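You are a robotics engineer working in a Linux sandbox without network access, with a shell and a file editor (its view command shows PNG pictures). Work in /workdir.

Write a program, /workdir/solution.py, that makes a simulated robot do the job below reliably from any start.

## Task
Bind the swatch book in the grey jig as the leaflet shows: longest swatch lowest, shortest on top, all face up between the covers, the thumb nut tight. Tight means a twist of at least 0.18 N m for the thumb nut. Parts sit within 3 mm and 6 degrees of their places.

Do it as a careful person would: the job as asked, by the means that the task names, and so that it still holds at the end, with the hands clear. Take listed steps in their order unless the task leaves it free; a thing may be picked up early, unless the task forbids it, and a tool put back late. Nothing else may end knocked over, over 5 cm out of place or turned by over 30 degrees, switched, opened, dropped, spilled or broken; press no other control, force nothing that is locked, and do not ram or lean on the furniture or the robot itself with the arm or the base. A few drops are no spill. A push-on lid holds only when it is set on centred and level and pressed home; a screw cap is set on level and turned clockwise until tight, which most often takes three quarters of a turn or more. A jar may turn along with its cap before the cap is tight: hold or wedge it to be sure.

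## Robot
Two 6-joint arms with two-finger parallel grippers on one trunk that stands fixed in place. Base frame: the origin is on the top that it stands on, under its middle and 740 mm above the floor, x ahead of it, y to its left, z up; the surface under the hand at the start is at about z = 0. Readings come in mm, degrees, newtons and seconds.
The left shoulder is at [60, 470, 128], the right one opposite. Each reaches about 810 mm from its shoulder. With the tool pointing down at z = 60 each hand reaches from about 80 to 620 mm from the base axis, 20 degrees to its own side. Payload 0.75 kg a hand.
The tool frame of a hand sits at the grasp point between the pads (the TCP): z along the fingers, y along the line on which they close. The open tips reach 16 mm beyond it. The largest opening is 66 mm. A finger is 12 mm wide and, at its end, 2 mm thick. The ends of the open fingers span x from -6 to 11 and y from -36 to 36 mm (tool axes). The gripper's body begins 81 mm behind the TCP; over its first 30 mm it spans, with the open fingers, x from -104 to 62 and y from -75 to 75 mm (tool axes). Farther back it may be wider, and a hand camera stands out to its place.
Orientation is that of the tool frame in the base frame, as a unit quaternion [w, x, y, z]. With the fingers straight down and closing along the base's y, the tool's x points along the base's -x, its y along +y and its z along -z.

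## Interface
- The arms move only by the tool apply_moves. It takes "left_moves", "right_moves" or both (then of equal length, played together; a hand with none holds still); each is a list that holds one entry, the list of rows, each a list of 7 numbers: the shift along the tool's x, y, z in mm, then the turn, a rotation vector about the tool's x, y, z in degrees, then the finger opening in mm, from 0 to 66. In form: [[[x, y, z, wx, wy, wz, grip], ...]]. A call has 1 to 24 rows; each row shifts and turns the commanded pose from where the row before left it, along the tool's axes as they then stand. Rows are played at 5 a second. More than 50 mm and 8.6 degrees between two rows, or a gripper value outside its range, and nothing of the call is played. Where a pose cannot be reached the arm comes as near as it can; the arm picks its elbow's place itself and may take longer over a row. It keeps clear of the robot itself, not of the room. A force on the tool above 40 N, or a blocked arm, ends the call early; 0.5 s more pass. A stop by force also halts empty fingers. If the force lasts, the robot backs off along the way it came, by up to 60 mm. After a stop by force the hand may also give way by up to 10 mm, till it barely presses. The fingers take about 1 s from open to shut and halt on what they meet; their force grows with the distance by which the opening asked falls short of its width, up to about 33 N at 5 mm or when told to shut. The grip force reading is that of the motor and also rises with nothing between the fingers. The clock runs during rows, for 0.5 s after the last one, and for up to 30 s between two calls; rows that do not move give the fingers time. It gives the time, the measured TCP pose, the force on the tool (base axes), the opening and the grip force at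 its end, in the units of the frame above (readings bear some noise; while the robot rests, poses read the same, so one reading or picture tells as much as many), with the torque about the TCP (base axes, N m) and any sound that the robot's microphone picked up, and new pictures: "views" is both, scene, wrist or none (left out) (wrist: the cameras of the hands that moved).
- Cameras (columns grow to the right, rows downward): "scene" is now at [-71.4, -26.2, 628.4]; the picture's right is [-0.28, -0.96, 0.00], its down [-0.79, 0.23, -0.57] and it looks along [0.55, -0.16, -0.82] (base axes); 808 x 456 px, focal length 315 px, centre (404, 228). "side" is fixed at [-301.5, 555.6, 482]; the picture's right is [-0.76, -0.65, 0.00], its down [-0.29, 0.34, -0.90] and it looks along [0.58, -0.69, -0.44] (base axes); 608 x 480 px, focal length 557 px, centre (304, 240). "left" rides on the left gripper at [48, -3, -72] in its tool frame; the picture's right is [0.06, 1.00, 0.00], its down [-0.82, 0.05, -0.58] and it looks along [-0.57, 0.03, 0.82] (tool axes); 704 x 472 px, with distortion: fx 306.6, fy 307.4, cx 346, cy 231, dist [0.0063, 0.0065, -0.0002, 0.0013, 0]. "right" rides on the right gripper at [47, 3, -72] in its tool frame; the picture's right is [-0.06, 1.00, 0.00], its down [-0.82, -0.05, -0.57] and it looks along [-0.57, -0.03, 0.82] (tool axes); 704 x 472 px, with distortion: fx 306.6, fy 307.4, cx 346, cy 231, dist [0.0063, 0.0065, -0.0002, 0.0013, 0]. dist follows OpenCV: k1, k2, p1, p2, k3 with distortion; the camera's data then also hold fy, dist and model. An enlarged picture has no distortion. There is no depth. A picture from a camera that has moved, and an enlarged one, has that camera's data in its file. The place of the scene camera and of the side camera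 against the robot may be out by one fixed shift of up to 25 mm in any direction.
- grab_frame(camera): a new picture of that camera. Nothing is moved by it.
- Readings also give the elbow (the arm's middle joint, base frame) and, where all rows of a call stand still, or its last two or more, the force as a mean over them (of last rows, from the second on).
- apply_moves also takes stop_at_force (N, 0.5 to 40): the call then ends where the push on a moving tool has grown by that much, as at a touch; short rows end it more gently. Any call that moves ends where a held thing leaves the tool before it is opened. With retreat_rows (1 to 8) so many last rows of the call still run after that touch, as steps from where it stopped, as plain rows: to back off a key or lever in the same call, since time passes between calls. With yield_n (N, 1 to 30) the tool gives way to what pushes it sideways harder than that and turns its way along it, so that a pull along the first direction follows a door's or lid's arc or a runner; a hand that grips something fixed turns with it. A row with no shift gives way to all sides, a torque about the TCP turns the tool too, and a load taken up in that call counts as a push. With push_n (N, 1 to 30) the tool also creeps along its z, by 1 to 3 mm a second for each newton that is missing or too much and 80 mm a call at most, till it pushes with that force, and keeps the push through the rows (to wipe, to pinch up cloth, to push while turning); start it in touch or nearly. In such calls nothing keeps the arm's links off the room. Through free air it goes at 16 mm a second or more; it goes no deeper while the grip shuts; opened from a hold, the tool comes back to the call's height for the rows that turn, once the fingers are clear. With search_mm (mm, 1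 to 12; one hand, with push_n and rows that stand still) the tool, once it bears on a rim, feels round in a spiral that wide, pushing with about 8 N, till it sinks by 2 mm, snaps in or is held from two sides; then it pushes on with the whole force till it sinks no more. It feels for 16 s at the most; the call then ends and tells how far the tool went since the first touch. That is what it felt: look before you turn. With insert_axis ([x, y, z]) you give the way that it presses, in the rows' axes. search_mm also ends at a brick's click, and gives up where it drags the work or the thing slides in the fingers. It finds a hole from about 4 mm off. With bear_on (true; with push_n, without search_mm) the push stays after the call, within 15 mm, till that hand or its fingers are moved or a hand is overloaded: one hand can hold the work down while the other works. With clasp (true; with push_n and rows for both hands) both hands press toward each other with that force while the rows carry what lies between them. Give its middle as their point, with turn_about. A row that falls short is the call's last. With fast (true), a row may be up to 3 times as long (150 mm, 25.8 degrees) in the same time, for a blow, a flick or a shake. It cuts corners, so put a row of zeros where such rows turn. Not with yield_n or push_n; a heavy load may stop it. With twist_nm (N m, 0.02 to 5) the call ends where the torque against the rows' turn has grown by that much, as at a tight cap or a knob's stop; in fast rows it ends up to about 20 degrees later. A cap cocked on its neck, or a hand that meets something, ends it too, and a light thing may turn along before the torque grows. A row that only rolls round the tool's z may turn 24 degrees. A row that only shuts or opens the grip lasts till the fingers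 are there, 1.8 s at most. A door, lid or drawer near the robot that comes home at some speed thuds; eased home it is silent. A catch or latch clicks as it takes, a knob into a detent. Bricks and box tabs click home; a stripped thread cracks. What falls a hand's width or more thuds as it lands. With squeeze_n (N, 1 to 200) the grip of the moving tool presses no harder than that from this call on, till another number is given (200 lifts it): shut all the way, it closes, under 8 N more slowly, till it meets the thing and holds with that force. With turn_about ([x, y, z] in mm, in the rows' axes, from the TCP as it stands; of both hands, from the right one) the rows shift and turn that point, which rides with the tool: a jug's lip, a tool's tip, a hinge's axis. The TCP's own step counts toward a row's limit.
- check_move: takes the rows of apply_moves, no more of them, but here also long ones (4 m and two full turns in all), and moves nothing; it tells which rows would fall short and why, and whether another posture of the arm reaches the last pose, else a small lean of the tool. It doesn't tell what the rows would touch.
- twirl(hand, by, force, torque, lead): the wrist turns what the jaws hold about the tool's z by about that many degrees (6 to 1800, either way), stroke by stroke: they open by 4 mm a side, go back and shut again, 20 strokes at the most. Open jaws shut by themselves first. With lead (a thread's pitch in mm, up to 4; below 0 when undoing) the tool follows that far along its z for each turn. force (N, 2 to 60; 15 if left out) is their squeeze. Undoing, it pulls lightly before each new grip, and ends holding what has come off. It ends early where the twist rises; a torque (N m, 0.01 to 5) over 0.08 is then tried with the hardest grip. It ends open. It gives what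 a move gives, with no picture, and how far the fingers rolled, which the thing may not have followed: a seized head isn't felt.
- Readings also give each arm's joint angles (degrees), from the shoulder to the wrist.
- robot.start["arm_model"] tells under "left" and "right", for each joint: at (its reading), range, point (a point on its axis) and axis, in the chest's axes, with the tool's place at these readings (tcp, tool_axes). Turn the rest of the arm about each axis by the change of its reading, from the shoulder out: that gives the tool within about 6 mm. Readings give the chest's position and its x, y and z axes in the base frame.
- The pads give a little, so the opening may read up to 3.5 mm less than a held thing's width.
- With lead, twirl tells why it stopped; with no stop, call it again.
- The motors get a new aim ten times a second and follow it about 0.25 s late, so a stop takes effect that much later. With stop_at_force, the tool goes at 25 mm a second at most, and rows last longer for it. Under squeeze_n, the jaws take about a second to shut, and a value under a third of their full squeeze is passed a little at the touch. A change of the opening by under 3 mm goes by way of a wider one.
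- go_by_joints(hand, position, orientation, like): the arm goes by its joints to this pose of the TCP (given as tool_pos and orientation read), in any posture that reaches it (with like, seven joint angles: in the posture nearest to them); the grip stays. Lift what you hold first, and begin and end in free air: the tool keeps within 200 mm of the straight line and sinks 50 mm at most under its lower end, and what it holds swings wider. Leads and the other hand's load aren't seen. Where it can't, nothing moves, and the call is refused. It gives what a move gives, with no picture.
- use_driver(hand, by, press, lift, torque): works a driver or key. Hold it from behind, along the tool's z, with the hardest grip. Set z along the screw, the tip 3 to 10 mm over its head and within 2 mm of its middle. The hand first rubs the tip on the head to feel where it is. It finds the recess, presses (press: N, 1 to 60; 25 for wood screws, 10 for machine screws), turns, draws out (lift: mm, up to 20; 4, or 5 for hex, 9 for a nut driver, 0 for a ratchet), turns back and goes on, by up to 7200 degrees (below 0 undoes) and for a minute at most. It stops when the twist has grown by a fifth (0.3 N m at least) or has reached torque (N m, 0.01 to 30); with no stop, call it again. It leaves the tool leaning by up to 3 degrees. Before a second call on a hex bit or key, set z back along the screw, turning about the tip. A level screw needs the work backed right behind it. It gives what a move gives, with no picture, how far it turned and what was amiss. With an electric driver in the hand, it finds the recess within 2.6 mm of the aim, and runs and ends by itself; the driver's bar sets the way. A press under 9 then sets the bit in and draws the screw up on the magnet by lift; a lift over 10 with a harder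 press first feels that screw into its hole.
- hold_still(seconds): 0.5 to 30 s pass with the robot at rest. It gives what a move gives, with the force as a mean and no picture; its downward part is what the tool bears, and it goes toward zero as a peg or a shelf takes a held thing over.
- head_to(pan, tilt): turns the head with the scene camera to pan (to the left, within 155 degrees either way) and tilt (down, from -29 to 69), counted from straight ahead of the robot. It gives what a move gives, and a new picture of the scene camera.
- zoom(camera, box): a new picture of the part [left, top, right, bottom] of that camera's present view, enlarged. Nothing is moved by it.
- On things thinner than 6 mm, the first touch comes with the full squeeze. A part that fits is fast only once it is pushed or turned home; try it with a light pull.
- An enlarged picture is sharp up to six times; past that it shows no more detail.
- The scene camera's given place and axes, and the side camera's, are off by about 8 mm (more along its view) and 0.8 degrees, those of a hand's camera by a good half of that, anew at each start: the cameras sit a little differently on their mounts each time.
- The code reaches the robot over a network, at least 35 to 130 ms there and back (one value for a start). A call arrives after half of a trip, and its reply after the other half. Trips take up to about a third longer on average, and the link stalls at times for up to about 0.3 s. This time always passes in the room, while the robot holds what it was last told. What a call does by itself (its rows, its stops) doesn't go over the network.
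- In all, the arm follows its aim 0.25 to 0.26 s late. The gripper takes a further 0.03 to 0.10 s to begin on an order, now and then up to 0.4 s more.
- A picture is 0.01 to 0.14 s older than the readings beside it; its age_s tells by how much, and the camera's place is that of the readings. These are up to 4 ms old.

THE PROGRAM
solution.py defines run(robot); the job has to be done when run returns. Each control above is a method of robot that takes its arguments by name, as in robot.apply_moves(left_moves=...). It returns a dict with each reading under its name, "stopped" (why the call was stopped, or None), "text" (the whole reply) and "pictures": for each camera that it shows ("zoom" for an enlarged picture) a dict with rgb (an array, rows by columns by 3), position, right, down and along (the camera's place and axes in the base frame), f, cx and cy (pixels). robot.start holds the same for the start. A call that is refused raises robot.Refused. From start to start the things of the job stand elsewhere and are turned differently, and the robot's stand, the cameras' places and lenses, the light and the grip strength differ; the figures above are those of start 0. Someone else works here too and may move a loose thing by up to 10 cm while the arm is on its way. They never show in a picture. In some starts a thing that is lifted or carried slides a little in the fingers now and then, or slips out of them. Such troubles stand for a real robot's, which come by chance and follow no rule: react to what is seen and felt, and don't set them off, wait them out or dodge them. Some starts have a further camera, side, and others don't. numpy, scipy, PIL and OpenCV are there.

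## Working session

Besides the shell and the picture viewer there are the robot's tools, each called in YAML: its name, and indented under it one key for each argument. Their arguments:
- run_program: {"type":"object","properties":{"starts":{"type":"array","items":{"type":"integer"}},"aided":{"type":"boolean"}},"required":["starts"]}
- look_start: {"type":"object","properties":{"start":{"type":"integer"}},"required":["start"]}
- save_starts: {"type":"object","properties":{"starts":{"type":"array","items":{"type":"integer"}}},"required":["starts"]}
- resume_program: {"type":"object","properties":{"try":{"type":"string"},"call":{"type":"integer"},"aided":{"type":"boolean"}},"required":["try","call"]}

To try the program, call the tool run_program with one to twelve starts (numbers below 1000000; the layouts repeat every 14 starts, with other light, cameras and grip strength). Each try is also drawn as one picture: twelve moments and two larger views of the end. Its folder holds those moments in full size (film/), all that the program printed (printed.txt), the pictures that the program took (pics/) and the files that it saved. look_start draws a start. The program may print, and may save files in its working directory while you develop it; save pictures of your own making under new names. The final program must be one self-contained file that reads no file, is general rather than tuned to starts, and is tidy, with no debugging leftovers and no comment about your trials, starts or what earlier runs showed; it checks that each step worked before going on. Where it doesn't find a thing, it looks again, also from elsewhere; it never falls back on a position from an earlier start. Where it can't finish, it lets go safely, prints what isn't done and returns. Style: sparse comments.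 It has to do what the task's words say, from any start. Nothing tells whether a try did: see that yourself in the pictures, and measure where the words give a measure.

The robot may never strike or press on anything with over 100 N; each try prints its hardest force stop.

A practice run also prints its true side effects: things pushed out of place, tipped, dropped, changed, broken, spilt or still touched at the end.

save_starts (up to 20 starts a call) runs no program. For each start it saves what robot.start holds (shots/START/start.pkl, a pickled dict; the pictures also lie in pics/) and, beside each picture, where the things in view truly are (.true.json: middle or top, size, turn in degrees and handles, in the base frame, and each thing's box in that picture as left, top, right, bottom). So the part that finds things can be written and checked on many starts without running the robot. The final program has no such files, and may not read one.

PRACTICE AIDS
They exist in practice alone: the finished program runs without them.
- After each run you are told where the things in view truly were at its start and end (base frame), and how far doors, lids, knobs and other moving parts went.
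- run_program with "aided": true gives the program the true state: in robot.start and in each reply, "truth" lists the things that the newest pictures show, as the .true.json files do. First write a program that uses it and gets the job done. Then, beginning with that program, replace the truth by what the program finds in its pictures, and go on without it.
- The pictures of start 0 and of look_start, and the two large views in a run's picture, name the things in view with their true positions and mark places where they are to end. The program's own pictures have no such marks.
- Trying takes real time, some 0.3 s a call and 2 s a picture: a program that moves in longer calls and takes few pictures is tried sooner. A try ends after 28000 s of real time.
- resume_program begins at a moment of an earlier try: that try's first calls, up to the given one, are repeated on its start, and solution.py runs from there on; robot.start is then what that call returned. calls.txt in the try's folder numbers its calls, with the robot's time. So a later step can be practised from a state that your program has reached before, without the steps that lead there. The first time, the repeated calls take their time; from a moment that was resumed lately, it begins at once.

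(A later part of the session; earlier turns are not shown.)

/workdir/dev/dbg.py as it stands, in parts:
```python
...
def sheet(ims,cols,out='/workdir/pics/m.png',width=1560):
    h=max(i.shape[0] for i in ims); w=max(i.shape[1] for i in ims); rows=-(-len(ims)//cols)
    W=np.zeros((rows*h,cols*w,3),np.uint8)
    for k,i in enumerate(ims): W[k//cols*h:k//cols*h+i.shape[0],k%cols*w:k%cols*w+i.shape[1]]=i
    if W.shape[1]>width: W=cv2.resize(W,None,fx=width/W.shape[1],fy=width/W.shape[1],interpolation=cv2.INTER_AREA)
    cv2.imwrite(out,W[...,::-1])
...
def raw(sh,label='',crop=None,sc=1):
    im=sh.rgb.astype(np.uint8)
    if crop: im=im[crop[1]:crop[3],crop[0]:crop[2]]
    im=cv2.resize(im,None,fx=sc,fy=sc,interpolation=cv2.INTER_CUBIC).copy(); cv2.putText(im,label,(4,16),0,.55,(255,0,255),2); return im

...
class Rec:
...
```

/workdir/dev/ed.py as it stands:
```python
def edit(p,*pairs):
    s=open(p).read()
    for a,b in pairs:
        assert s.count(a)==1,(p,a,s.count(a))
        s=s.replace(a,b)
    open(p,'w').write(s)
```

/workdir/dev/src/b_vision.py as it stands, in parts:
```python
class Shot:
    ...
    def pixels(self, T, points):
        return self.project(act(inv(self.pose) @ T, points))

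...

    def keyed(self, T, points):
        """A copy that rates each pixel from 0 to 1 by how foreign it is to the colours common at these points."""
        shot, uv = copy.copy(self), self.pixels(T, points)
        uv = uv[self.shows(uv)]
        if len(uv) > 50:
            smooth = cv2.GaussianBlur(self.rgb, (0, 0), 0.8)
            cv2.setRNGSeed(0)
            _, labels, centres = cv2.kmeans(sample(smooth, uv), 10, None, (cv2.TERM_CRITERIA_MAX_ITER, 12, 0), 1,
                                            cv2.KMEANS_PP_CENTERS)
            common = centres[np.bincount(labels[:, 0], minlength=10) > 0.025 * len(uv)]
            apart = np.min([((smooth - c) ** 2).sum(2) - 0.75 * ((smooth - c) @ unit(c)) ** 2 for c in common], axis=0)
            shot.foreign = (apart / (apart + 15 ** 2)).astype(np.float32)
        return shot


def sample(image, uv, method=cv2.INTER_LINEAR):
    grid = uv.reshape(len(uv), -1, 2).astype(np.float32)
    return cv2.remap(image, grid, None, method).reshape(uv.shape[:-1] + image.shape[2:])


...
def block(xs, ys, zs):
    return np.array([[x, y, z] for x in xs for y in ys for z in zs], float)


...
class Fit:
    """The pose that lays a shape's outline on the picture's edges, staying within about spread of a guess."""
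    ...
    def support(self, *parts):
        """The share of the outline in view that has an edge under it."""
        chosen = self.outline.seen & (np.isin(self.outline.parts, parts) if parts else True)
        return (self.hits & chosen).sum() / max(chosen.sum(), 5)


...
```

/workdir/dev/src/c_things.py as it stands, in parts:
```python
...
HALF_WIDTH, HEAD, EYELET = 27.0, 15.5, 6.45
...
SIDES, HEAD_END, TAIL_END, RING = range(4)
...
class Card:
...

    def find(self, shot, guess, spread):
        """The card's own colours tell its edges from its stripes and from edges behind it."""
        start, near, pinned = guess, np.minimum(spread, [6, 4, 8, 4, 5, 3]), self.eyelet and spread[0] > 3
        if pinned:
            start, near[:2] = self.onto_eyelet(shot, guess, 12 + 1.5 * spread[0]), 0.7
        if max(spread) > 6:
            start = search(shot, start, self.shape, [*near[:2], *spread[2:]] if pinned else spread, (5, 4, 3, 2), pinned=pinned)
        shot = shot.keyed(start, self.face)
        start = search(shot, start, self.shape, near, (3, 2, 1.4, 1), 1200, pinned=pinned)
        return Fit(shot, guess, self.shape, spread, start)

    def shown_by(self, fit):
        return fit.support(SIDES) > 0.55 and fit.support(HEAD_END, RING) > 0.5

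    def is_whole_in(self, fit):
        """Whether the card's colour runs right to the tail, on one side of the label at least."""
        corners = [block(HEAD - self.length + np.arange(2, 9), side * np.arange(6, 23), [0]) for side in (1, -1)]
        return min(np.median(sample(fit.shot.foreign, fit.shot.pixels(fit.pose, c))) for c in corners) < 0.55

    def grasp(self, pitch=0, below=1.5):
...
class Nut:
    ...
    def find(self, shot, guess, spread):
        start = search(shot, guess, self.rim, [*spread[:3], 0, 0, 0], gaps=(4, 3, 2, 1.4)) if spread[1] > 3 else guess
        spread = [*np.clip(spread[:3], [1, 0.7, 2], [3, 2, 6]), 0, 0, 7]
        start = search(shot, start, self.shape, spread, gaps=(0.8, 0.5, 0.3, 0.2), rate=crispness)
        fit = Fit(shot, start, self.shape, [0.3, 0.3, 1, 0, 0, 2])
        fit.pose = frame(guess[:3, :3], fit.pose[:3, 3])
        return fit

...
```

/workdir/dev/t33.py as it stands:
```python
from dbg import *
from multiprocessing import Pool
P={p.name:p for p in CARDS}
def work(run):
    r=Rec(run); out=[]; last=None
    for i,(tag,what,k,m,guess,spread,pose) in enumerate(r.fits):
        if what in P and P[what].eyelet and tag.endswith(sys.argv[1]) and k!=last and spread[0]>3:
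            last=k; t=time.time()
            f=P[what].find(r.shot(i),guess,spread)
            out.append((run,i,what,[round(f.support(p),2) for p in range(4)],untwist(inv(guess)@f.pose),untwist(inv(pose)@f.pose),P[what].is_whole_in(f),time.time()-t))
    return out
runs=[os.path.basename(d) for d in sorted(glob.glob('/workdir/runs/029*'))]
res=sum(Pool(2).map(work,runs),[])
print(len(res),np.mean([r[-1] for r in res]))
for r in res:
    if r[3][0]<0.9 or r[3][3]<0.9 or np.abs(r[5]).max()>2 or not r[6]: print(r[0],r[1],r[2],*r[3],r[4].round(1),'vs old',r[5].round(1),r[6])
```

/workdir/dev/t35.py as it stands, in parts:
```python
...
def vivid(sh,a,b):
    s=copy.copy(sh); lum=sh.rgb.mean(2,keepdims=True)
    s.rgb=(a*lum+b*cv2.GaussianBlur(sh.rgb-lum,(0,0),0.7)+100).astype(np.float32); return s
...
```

```bash
cd /workdir/dev; python3 - <<'E'
from ed import edit
edit('src/b_vision.py',
('''    def keyed(self, T, points):
''','''    def vivid(self):
        """A copy in which hue counts for much more than brightness, so that shadows fade."""
        shot, grey = copy.copy(self), self.rgb.mean(2, keepdims=True)
        shot.rgb = 100 + 0.3 * grey + 3 * cv2.GaussianBlur(self.rgb - grey, (0, 0), 0.7)
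        return shot

    def keyed(self, T, points):
'''))
edit('src/c_things.py',
('''    def find(self, shot, guess, spread):
        """The card's own colours tell''','''    def match(self, shot, guess, spread):
        """The card's own colours tell'''),
('''    def shown_by(self, fit):
        return fit.support(SIDES) > 0.55 and fit.support(HEAD_END, RING) > 0.5

    def is_whole_in(self, fit):
        """Whether the card's colour runs right to the tail, on one side of the label at least."""
        corners = [block(HEAD - self.length + np.arange(2, 9), side * np.arange(6, 23), [0]) for side in (1, -1)]
        return min(np.median(sample(fit.shot.foreign, fit.shot.pixels(fit.pose, c))) for c in corners) < 0.55
''','''    def find(self, shot, guess, spread):
        fits = [self.match(shot, guess, spread)]
        if self.eyelet and fits[0].support(RING) < 0.8:  # a grey card's shadow can pass for its edge
            fits.append(Fit(shot, guess, self.shape, spread, self.match(shot.vivid(), guess, spread).pose))
        return max(fits, key=lambda fit: fit.support(SIDES) + 2 * fit.support(RING))

    def shown_by(self, fit):
        return fit.support(SIDES) > 0.45 and fit.support(RING if self.eyelet else HEAD_END) > 0.62

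    def is_whole_in(self, fit):
        """Whether the card's colour runs right to the tail, on one side of the label at least."""
        shot = fit.shot.keyed(fit.pose, self.face)
        corners = [block(HEAD - self.length + np.arange(2, 9), side * np.arange(6, 23), [0]) for side in (1, -1)]
        return min(np.median(sample(shot.foreign, shot.pixels(fit.pose, c))) for c in corners) < 0.55
'''))
E
python3 build.py; sed -i 's/r\[3\]\[0\]<0.9 or r\[3\]\[3\]<0.9 or np.abs(r\[5\]).max()>2/r[3][0]<0.6 or r[3][3]<0.9 or np.abs(r[5]).max()>2/' t33.py; OMP_NUM_THREADS=1 python3 t33.py look_for | sed 's/  */ /g';  OMP_NUM_THREADS=1 python3 t33.py seize | sed 's/  */ /g'
```

```text
112 1.4155500488621848
029_start10 116 176 mm swatch 0.95 1.0 0.88 1.0 [ 8.3 4.9 2.3 -0. -0.7 1.4] vs old [ 8.3 1.2 -7.8 -0.3 0.5 0.1] True
029_start11 120 140 mm swatch 0.97 1.0 0.0 1.0 [-6.4 -6.4 -0.9 -0.8 0.4 -4.3] vs old [-13.2 1.1 10.7 1.2 -6.2 0.8] False
029_start11 132 128 mm swatch 0.0 0.22 0.0 0.64 [33.5 19.5 -1.9 0.7 2.5 -1.4] vs old [53.8 59.6 -8.3 0.9 2.8 2.4] True
029_start11 133 128 mm swatch 0.15 0.11 0.14 0.61 [ 41.3 20.2 -11. 4.5 -9.2 13. ] vs old [ 37.4 17.6 42.1 12.9 -10.1 16.8] True
029_start12 79 176 mm swatch 0.93 0.53 0.0 1.0 [ 2.2 -1.5 1.7 -2.3 -0.5 1.1] vs old [ 9.4 1.7 -13. -2.3 -5.5 -0.6] True
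029_start12 105 176 mm swatch 0.59 0.63 0.0 1.0 [ 0.9 -3.7 4.2 -2.3 2.5 -0.1] vs old [-0. -0. 0. 0. 0. 0.] True
029_start12 131 176 mm swatch 0.96 0.63 0.0 1.0 [ 3. -1.3 1.4 -2.1 -0.3 0.9] vs old [ 11.9 2.9 -26.5 -2.3 2.9 0.5] True
029_start12 132 176 mm swatch 0.96 0.63 0.0 1.0 [ 2.8 -1.3 1.8 -3.2 -0.3 0.8] vs old [ 12. 3.1 -26.8 -3. 3. 0.5] True
029_start12 133 176 mm swatch 0.96 1.0 0.0 1.0 [ 1.1 -3.1 2.9 -0.5 -0.7 3.5] vs old [ 0. 0. -0. -0. 0. 0.] False
029_start12 134 176 mm swatch 0.98 0.79 0.0 1.0 [ -3.1 2.7 -19.1 -0.7 -0.7 -5.4] vs old [ 14.8 2.5 -22.4 -2.7 -5. -2.5] True
029_start2 52 164 mm swatch 1.0 0.95 1.0 1.0 [ 1.6 -15.8 0.6 -1.1 -0.7 8.2] vs old [-9.6 1.3 7.8 2.6 -4. 0.9] True
029_start2 181 164 mm swatch 1.0 1.0 1.0 1.0 [20.7 11.4 3.4 -0.1 -1.3 1.3] vs old [-9. 0.2 6.3 0. -3.7 0.1] True
029_start6 36 176 mm swatch 0.97 0.44 1.0 1.0 [-2.6 1.2 0.5 0.9 0. 2.7] vs old [-2.8 0. 2.8 1.9 -1.2 0.1] True
029_start6 134 140 mm swatch 1.0 1.0 1.0 1.0 [-4.1 2.5 -0.3 1.4 0.6 2.6] vs old [-9.8 -0.7 8.6 -0.4 -5.2 -0.4] True
029_start8 61 176 mm swatch 0.78 1.0 1.0 1.0 [-0.7 -3.7 -1.8 0.5 0.9 0.8] vs old [ 1.2 -0.2 -1.7 1.1 -3.4 0.9] True
029_start8 82 176 mm swatch 0.75 1.0 1.0 1.0 [ 0.2 -2.9 -2. 0.5 0.8 -0.4] vs old [ 11. -2.3 -10.5 0.2 -0.4 0. ] True
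029_start8 85 176 mm swatch 0.86 1.0 1.0 1.0 [ 7. -14.3 -15. -0.1 -0.2 -4.3] vs old [ 1.2 0. -1.6 1. -3.1 0.7] True
029_start8 112 176 mm swatch 0.73 0.33 0.0 1.0 [ 4.1 -8.9 1.1 -2. 1.8 -0.1] vs old [ 4. -7.5 20.4 -1.9 3.8 3.2] True
029_start8 113 176 mm swatch 0.75 0.33 0.0 1.0 [ 4.1 -8.9 1.1 -3.3 3.3 0.1] vs old [ 3.8 -0. -4.9 -5.3 18.1 6.9] True
029_start8 114 176 mm swatch 0.96 1.0 0.0 1.0 [ 4. 2. 1. 0.3 -0.5 -0.4] vs old [-12.1 0.8 10.6 0.6 -4.7 0.4] False
029_start9 48 164 mm swatch 1.0 1.0 1.0 1.0 [-4.4 2.5 -1.2 1.1 0.1 -0.1] vs old [-9.7 0.9 8.3 0.7 -4.1 0.5] True
112 0.6408259804759707
029_start10 167 176 mm swatch 0.81 0.22 0.0 1.0 [-4.5 -8.1 -6.6 -0.6 -1.6 -0.7] vs old [ 0.3 -0. -0.5 0.5 -2.6 -0.6] True
029_start11 102 152 mm swatch 0.96 0.83 0.0 0.86 [-0.7 1.8 -0.4 -1.3 0. -0.1] vs old [ 0. -0. -0. 0. -0. -0.] True
029_start12 135 176 mm swatch 0.45 0.44 0.0 1.0 [ 7.2 1.3 -15.3 -2.2 -0.6 -0.9] vs old [ 6.2 -0.3 -8. -1.1 -1.2 1. ] True
029_start12 136 176 mm swatch 0.58 0.28 0.0 1.0 [ 8.1 1.6 -16.4 -6.1 1.4 -3.7] vs old [-0.4 -0. 0.5 0.5 0. -0.1] True
029_start13 183 front cover 0.98 0.89 0.0 0.86 [-0.5 -1.7 0.4 0.2 -1.2 -0.2] vs old [-0. -0. 0. 0. -0. 0.] True
029_start4 170 92 mm swatch 1.0 1.0 0.0 0.89 [-2.9 -3.7 0.7 -0.4 -0.3 -0.6] vs old [ 0. 0. -0. -0. 0. 0.] True
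029_start5 99 128 mm swatch 0.97 0.89 0.0 0.89 [-0.7 0.1 0.2 -0.2 -0.2 -0.1] vs old [ 0. 0. -0. 0. -0. 0.] True
029_start6 147 140 mm swatch 1.0 0.89 0.0 0.89 [-0.3 -0.9 -0.1 0.2 -0. 0. ] vs old [-0. 0. 0. -0. -0. 0.] True
029_start8 83 176 mm swatch 0.83 1.0 0.0 1.0 [ 9.4 2.8 -10.1 -0.3 -0.9 -0.2] vs old [ 5.9 -1.9 -6.8 0.5 -1.3 0.3] True
029_start8 84 176 mm swatch 0.65 0.28 0.0 1.0 [ 8.9 2.7 -9.5 2.1 4.8 -1.8] vs old [ 4.9 -1.9 -5.8 3.3 3.4 -1. ] True
029_start9 84 140 mm swatch 1.0 0.94 0.0 0.89 [-0.3 -1.1 -0.1 0.1 -0.1 0. ] vs old [ 0. 0. -0. -0. 0. -0.] True
```

```bash
cd /workdir/runs; for r in 029_start3 029_start4 029_start5 029_start6 029_start7 029_start13 028_start0; do echo == $r; awk '/^add \[.thumb nut/{f=1} f&&/^hover/{g=1} g{print} /NUT/{if(g&&++n>=2)exit}' $r/log.txt | grep -v "fit_jig\|take_hold\|TWIST" | head -14 | cut -c1-215 | sed 's/  */ /g'; done
```

```text
== 029_start3
hover ['right'] call 489 t 651
 #157 hover/see_held thumb nut [332.1 -9.1 91.8 -0.2 -0. 4.4] d [-0. 0. 0. 0. 0. 0.5] sup [0.76, 0.86]
 #159 hover/see_post tip_shape [375.3 -8.1 80.3 0. 0. -1.1] d [ 1.2 0.9 -0. 0. 0. 0. ] sup [0.69]
 #160 hover/see_held thumb nut [374.2 -9.1 113.3 -0.2 -0. 4.1] d [ 0. -0. 0. 0. 0. 0.3] sup [0.62, 0.77]
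 sink put_in/hover True -0.2,0.1,14.1 0.6,0.2,3.3 -0.8,-0.5,2.6 0.3,0.5,0.4 rot [-0.1 0.2 0.3] F [5.8, 8.3, 0.1] elbow 32
 sink add/put_in False 0.3,0.5,11.4 0.3,-0.7,4.8 0.4,-0.6,5.1 -0.4,-1.2,3.3 -0.4,-1.1,3.2 0.2,-0.1,3.2 0.3,-1.4,3.5 rot [0.5 0.5 0.2] F [0.5, 0.9, -1.0] elbow 37
 #161 put_in/see_held thumb nut [375. -10.5 92.1 0.6 0.4 4.2] d [ 0.1 -0. -0.2 0. 0. 0.1] sup [0.65, 0.72]
screw ['right'] call 507 t 670
TROUBLE in screw the thumb nut is not where it was
PRINT Trying again: the thumb nut is not where it was
recover [] call 512 t 677
screw ['right'] call 513 t 680
TROUBLE in screw the right hand cannot reach there
PRINT Trying again: the right hand cannot reach there
== 029_start4
hover ['right'] call 697 t 930
 #205 hover/see_held thumb nut [323.8 -46.1 91.6 0.4 0.2 -2.3] d [ 0. -0. -0.1 0. -0. 0.4] sup [0.93, 0.85]
 #207 hover/see_post tip_shape [374.1 -45.3 75.9 -0.1 -0.1 -2. ] d [ 0.7 0.7 0. -0. 0. -0. ] sup [0.86]
 #208 hover/see_held thumb nut [373.4 -44. 107. -0.5 0.1 -2.3] d [-0.1 0. 0.2 0. -0. -0.2] sup [0.98, 0.75]
 sink put_in/hover True -0.7,1.2,12.1 -0.5,1.0,5.8 1.1,0.2,4.0 -0.5,0.8,0.8 0.4,-0.7,-0.3 0.4,-0.6,-1.7 0.4,-0.7,-1.9 rot [-0.8 -0.1 0. ] F [1.3, 1.3, 0.4] elbow 61
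 sink add/put_in False 0.4,-0.7,9.1 0.7,-0.2,8.1 1.7,0.2,7.3 2.2,0.5,6.9 2.6,0.5,7.2 rot [ 0.6 -0.1 -0.2] F [0.6, 2.2, 5.2] elbow 62
 #209 put_in/see_held thumb nut [378.7 -44.9 87.8 0.5 -0.2 -1.8] d [ 0.2 0. -0.3 0. 0. 0.2] sup [0.38, 0.51]
screw ['right'] call 717 t 951
TROUBLE in screw the thumb nut is not where it was
PRINT Trying again: the thumb nut is not where it was
recover [] call 722 t 960
screw ['right'] call 724 t 965
TROUBLE in screw the right hand cannot reach there
PRINT Trying again: the right hand cannot reach there
== 029_start5
hover ['right'] call 672 t 836
 #202 hover/see_held thumb nut [330.5 -44.4 91.3 0.2 -0.3 6.4] d [-0.1 -0. 0.2 -0. -0. 0.2] sup [0.93, 0.96]
 #205 hover/see_post tip_shape [377.3 -45.7 73.2 -0.1 0.2 2.5] d [ 1.1 1. -0. 0. -0. 0. ] sup [0.83]
 #206 hover/see_held thumb nut [376.3 -44.2 105.6 0.1 0.5 6.3] d [-0. 0. 0.1 -0. 0. 0.1] sup [0.89, 0.86]
 sink put_in/hover True -1.1,1.5,13.5 0.9,0.9,8.2 0.4,0.2,3.5 0.4,-0.1,0.4 rot [-0.2 -0. 0. ] F [1.0, 0.6, 2.1] elbow 58
 sink add/put_in False 0.5,-0.1,11.4 0.4,-0.2,7.2 0.5,-0.1,7.1 0.9,-0.2,6.7 0.9,-0.3,6.7 rot [ 0.3 -0. -0.2] F [-0.8, 0.4, 5.9] elbow 60
 #207 put_in/see_held thumb nut [378.6 -45.7 88.1 0.2 0.1 7.1] d [-0.1 0. 0.2 -0. 0. 0.6] sup [0.98, 0.91]
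 FEEL ['the right tool went since the first touch: [-1.5, -1.6, -5.5]', 'stopped in row 6 (right hand): it sank and bears again, or is held from two sides; the commanded pose is now the measured one']
 STOPPED apply_moves stopped in row 6 (right hand): it sank and bears again, or is held from two sides; the commanded pose is now the measured one
 #208 put_in/see_held thumb nut [376.9 -47.4 83.1 0.4 0. 7.2] d [-0. -0. 0.1 -0. 0. -0.3] sup [0.97, 0.91]
screw ['right'] call 691 t 860
 NUT [-0.5 -1. 85.2] in tool [1.1 0.1 4.4] w 25.1 ff 23.4
 NUT [ 0. -1. 84.3] in tool [1.3 0.8 5.5] w 25.0 ff 22.4
== 029_start6
hover ['left'] call 1209 t 1501
 #371 hover/see_held thumb nut [335.7 42.3 94.8 -0.7 -0.3 -9.1] d [-0.1 0. 0. -0. -0. -0.2] sup [0.91, 0.91]
 #374 hover/see_post tip_shape [379.8 46.3 74.1 0.1 0.2 -3.5] d [ 0.4 -0. -0. -0. -0. 0. ] sup [0.92]
 #375 hover/see_held thumb nut [379.3 46.4 106.7 0.3 0.4 -8.6] d [-0.1 -0. 0.2 -0. -0. -0.1] sup [0.89, 0.91]
 sink put_in/hover True -0.6,0.2,13.6 0.6,-1.6,8.2 0.2,-1.1,4.5 -0.6,0.5,0.9 -0.5,0.6,0.6 -0.6,1.0,-2.8 0.3,0.3,-2.8 rot [ 0.4 0.3 -0.1] F [1.1, -1.6, 4.3] elbow 57
 sink add/put_in False 0.3,0.2,8.2 0.6,-0.7,8.3 1.0,-1.1,8.1 1.1,-1.2,8.1 rot [-0.3 -0.2 0.2] F [-1.0, 0.1, 5.1] elbow 58
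 #376 put_in/see_held thumb nut [381.5 45.3 89.5 -0.2 -0. -9.1] d [ 0. 0. -0. -0. -0. -0.2] sup [0.98, 0.92]
 FEEL ['the left tool went since the first touch: [-2.7, 2.7, -5.8]', 'stopped in row 6 (left hand): it sank and bears again, or is held from two sides; the commanded pose is now the measured one']
 STOPPED apply_moves stopped in row 6 (left hand): it sank and bears again, or is held from two sides; the commanded pose is now the measured one
 #377 put_in/see_held thumb nut [379. 47.9 83.7 -0.4 0. -9.2] d [ 0. -0. 0.1 0. 0. 0.5] sup [0.96, 0.78]
screw ['left'] call 1230 t 1528
 NUT [-0.2 -0.4 85.3] in tool [0.1 0.1 5.5] w 25.0 ff 33.7
 NUT [-2. -0.2 84.3] in tool [1.3 0.8 6.8] w 24.3 ff 33.2
== 029_start7
hover ['right'] call 564 t 765
 #175 hover/see_held thumb nut [282.7 -53.9 91.4 -0.1 -0.3 -5.5] d [ 0. 0. -0.1 0. 0. -0.2] sup [0.94, 0.96]
 #177 hover/see_post tip_shape [322.2 -54.5 75.8 0. 0.1 0.1] d [-4.3 -2.3 -0. -0. 0. 0. ] sup [0.76]
 #178 hover/see_held thumb nut [326.4 -54.5 110.6 -0.4 0. -5.5] d [-0.1 -0. 0.1 0. 0. -0.5] sup [0.98, 0.88]
 sink put_in/hover True 0.1,-2.0,15.8 1.3,1.4,9.6 0.3,1.0,2.3 0.2,0.6,0.9 0.2,0.4,0.6 rot [-0. 0.2 0.1] F [0.7, 1.1, 1.4] elbow 70
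 sink add/put_in False 0.2,0.4,11.6 0.6,0.8,6.7 -0.5,-0.7,2.2 -0.5,-0.6,2.1 -0.4,-0.6,2.1 -0.3,-0.5,2.0 -0.1,-0.2,1.9 0.0,0.0,1.8 0.1,0.1,1.8 0.4,0.5,1.8 rot [-0.3 0.5 0.1] F [-5.0, -6.8, 2.9] elbow 71
 #179 put_in/see_held thumb nut [326.6 -51.8 86.4 -0.3 0.5 -4.9] d [ 0.1 0. -0.1 0. 0. -0.3] sup [1.0, 0.92]
screw ['right'] call 586 t 788
 NUT [-1.1 1.9 85. ] in tool [ 0.5 -0.4 5.7] w 24.4 ff 32.7
 NUT [-2.7 0.7 84. ] in tool [ 0.2 -1.9 4.2] w 24.6 ff 33.2
== 029_start13
hover ['right'] call 667 t 915
 #206 hover/see_held thumb nut [327.2 -42.3 91. 0.2 0. 11.5] d [ 0. -0. 0. -0. 0. 0.2] sup [0.83, 0.88]
 #208 hover/see_post tip_shape [376.6 -46.2 75.3 -0.1 0.1 1.5] d [ 1.6 -0.9 0. -0. 0. 0. ] sup [0.9]
 #209 hover/see_held thumb nut [376.8 -45.7 108.1 -0.3 0.2 -8.3] d [-0.1 -0. 0.3 -0. -0. 0. ] sup [0.97, 0.8]
 sink put_in/hover True 0.2,0.4,13.8 0.7,0.7,7.5 -1.1,-0.8,1.3 1.5,-0.6,0.5 0.8,0.8,0.7 -2.4,-1.9,-1.3 -0.6,-0.7,-1.2 rot [-0.5 0.5 0.1] F [-3.3, -4.4, -1.7] elbow 58
 sink add/put_in False -0.6,-0.7,9.8 1.8,1.4,7.1 1.7,1.1,7.1 1.7,1.3,7.0 1.9,1.5,7.0 rot [ 0.5 -0.1 -0.2] F [0.3, 2.3, 6.3] elbow 59
 #210 put_in/see_held thumb nut [378.7 -44.5 90. 0.5 0. -8.3] d [-0.1 -0. 0.2 -0. 0. -0.4] sup [0.67, 0.79]
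 FEEL ['the right tool went since the first touch: [-4.0, -0.9, -5.4]', 'stopped in row 6 (right hand): it sank and bears again, or is held from two sides; the commanded pose is now the measured one']
 STOPPED apply_moves stopped in row 6 (right hand): it sank and bears again, or is held from two sides; the commanded pose is now the measured one
 #211 put_in/see_held thumb nut [374.4 -45.3 85.8 0.5 -0. -8.9] d [-0. 0. 0.1 -0. -0. -0.2] sup [0.71, 0.67]
screw ['right'] call 689 t 944
 NUT [ 2.2 -0.6 85.4] in tool [ 0.1 -0.1 6.3] w 25.1 ff 33.2
 NUT [ 1.5 -1.1 83.8] in tool [0.9 0.6 6.6] w 24.7 ff 33.2
== 028_start0
hover ['right'] call 972 t 1239
 #273 line_up/see_held thumb nut [328.5 -89.8 93. 0.2 -0.3 11.6] d [-0.2 0. 0.3 0. -0. 0.2] sup [0.97, 0.93]
 #276 hover/see_post tip_shape [373.7 -94.5 75.7 -0. -0. 2.2] d [-0.6 -0.7 0. -0. 0. -0. ] sup [0.79]
 #277 hover/see_held thumb nut [374.1 -94.4 107. 0.1 0.2 11.8] d [-0. 0. 0.1 0. -0. -0. ] sup [1.0, 0.93]
 sink thread/hover True 0.3,0.1,12.3 0.5,0.8,7.7 -0.2,-0.5,3.7 0.2,0.1,2.0 -0.1,-0.5,-0.9 rot [ 0.2 0.2 -0. ] F [0.5, 1.5, 2.1] elbow 75
 STOPPED apply_moves stopped in row 6 (right hand): it sank and bears again, or is held from two sides; the commanded pose is now the measured one
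 #278 thread/see_held thumb nut [372.4 -93.7 86.4 -0.9 -0.1 11. ] d [-0. -0. -0. -0. 0. 0.3] sup [0.97, 0.84]
screw ['right'] call 986 t 1267
 NUT [-1.2 -1.1 84.9] in tool [ 1. -0. 4.9] w 25.1 ff 32.9
 NUT [-1.3 -1.5 84. ] in tool [ 1.2 -1. 5.1] w 24.8 ff 33.0
```

```bash
cd /workdir/dev; cat e14.py; grep -h "check_move" ../runs/031_start11/log.txt | sed 's/.*} //' | sed 's/[0-9.]\+/N/g' | sort | uniq -c | sort -rn | head; grep -h "CHK\|^ *[0-9-]" ../runs/031_start11/log.txt | grep -v "#\|check_move" | head -30 | cut -c1-200
```

```text
def experiment(robot):
    b = Binder(robot)
    for hand in b.hands:
        hand.park()
    log('LIM', b.hands[1].limits.tolist())
    hand = b.hands[1]; card = CARDS[1]; first = True
    for pitch in (0, 10, 20, -15):
        for yaw, bearing in ((-23, 45), (20, 20), (60, 45), (-40, 70), (-60, 20)):
            out = []
            for r in (210, 190, 170, 150, 130, 110):
                p = hand.points[0, :2] + r * np.array([np.cos(np.radians(bearing)), np.sin(np.radians(bearing))])
                T = shift(*p, 20, yaw) @ shift(47) @ card.grasp(pitch)
                q = hand.posture(T)
                if q is None: out.append('%d:none' % r); continue
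                C = hand.chain(hand.aim)[0]; U = shift(z=120) @ T
                rows = [[float(v) for v in untwist(inv(a) @ c)] + [66] for a, c in ((C, U), (U, T))]
                t = robot.check_move(right_moves=[rows])
                if first or r == 130 and yaw == -23: log('TEXT', {k: v for k, v in t.items() if k != 'pictures'}); first = False
                out.append('%d:%.0f/%.0f:%s' % (r, q[2], q[4], re.sub(r'\s+', '_', t['text'])[:0] + str(len(t['text']))))
            log('PROBE', pitch, yaw, bearing, *out)
     58 every row is in reach
     36 right hand would fall short: row N (row N: the arm would meet the robot's body; short by N mm and N degrees; no clear posture reaches the last pose from here)
     11 right hand would fall short: row N (row N: the arm would meet the robot's body; short by N mm and N degrees; no clear posture reaches the last pose from here; it does with the tool turned by [-N, N, N] degrees about the base axes)
      9 right hand would fall short: row N (row N: the arm would meet the robot's body; short by N mm and N degrees; no clear posture reaches the last pose from here; it does with the tool turned by [-N, N, -N] degrees about the base axes)
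      6 right hand would fall short: row N (row N: the arm would meet the robot's body; short by N mm and N degrees; no clear posture reaches the last pose from here; it does with the tool turned by [-N, -N, -N] degrees about the base axes)
```

```bash
cd /workdir/dev; grep -l "IN JIG \[-15.4" ../runs/02[89]*/log.txt; cat > t32.py <<'E'
from dbg import *
L=[('029_start6',25),('029_start11',26),('029_start8',32),('029_start5',25),('029_start5',27),('029_start3',27)]
R={}
ims=[]
for r,i in L:
    R.setdefault(r,None); R[r]=R[r] or Rec(r); sh=R[r].shot(i); p=R[r].fits[i][6]
    u,v=sh.pixels(p,[[0,0,0]])[0].astype(int)
    sh.rgb=255*(sh.rgb/255)**0.6
    ims.append(raw(sh,f'{r} {i}',(max(u-130,0),max(v-90,0),u+130,v+120),2))
sheet(ims,3)
E
python3 t32.py
```

```text
../runs/029_start10/log.txt
```

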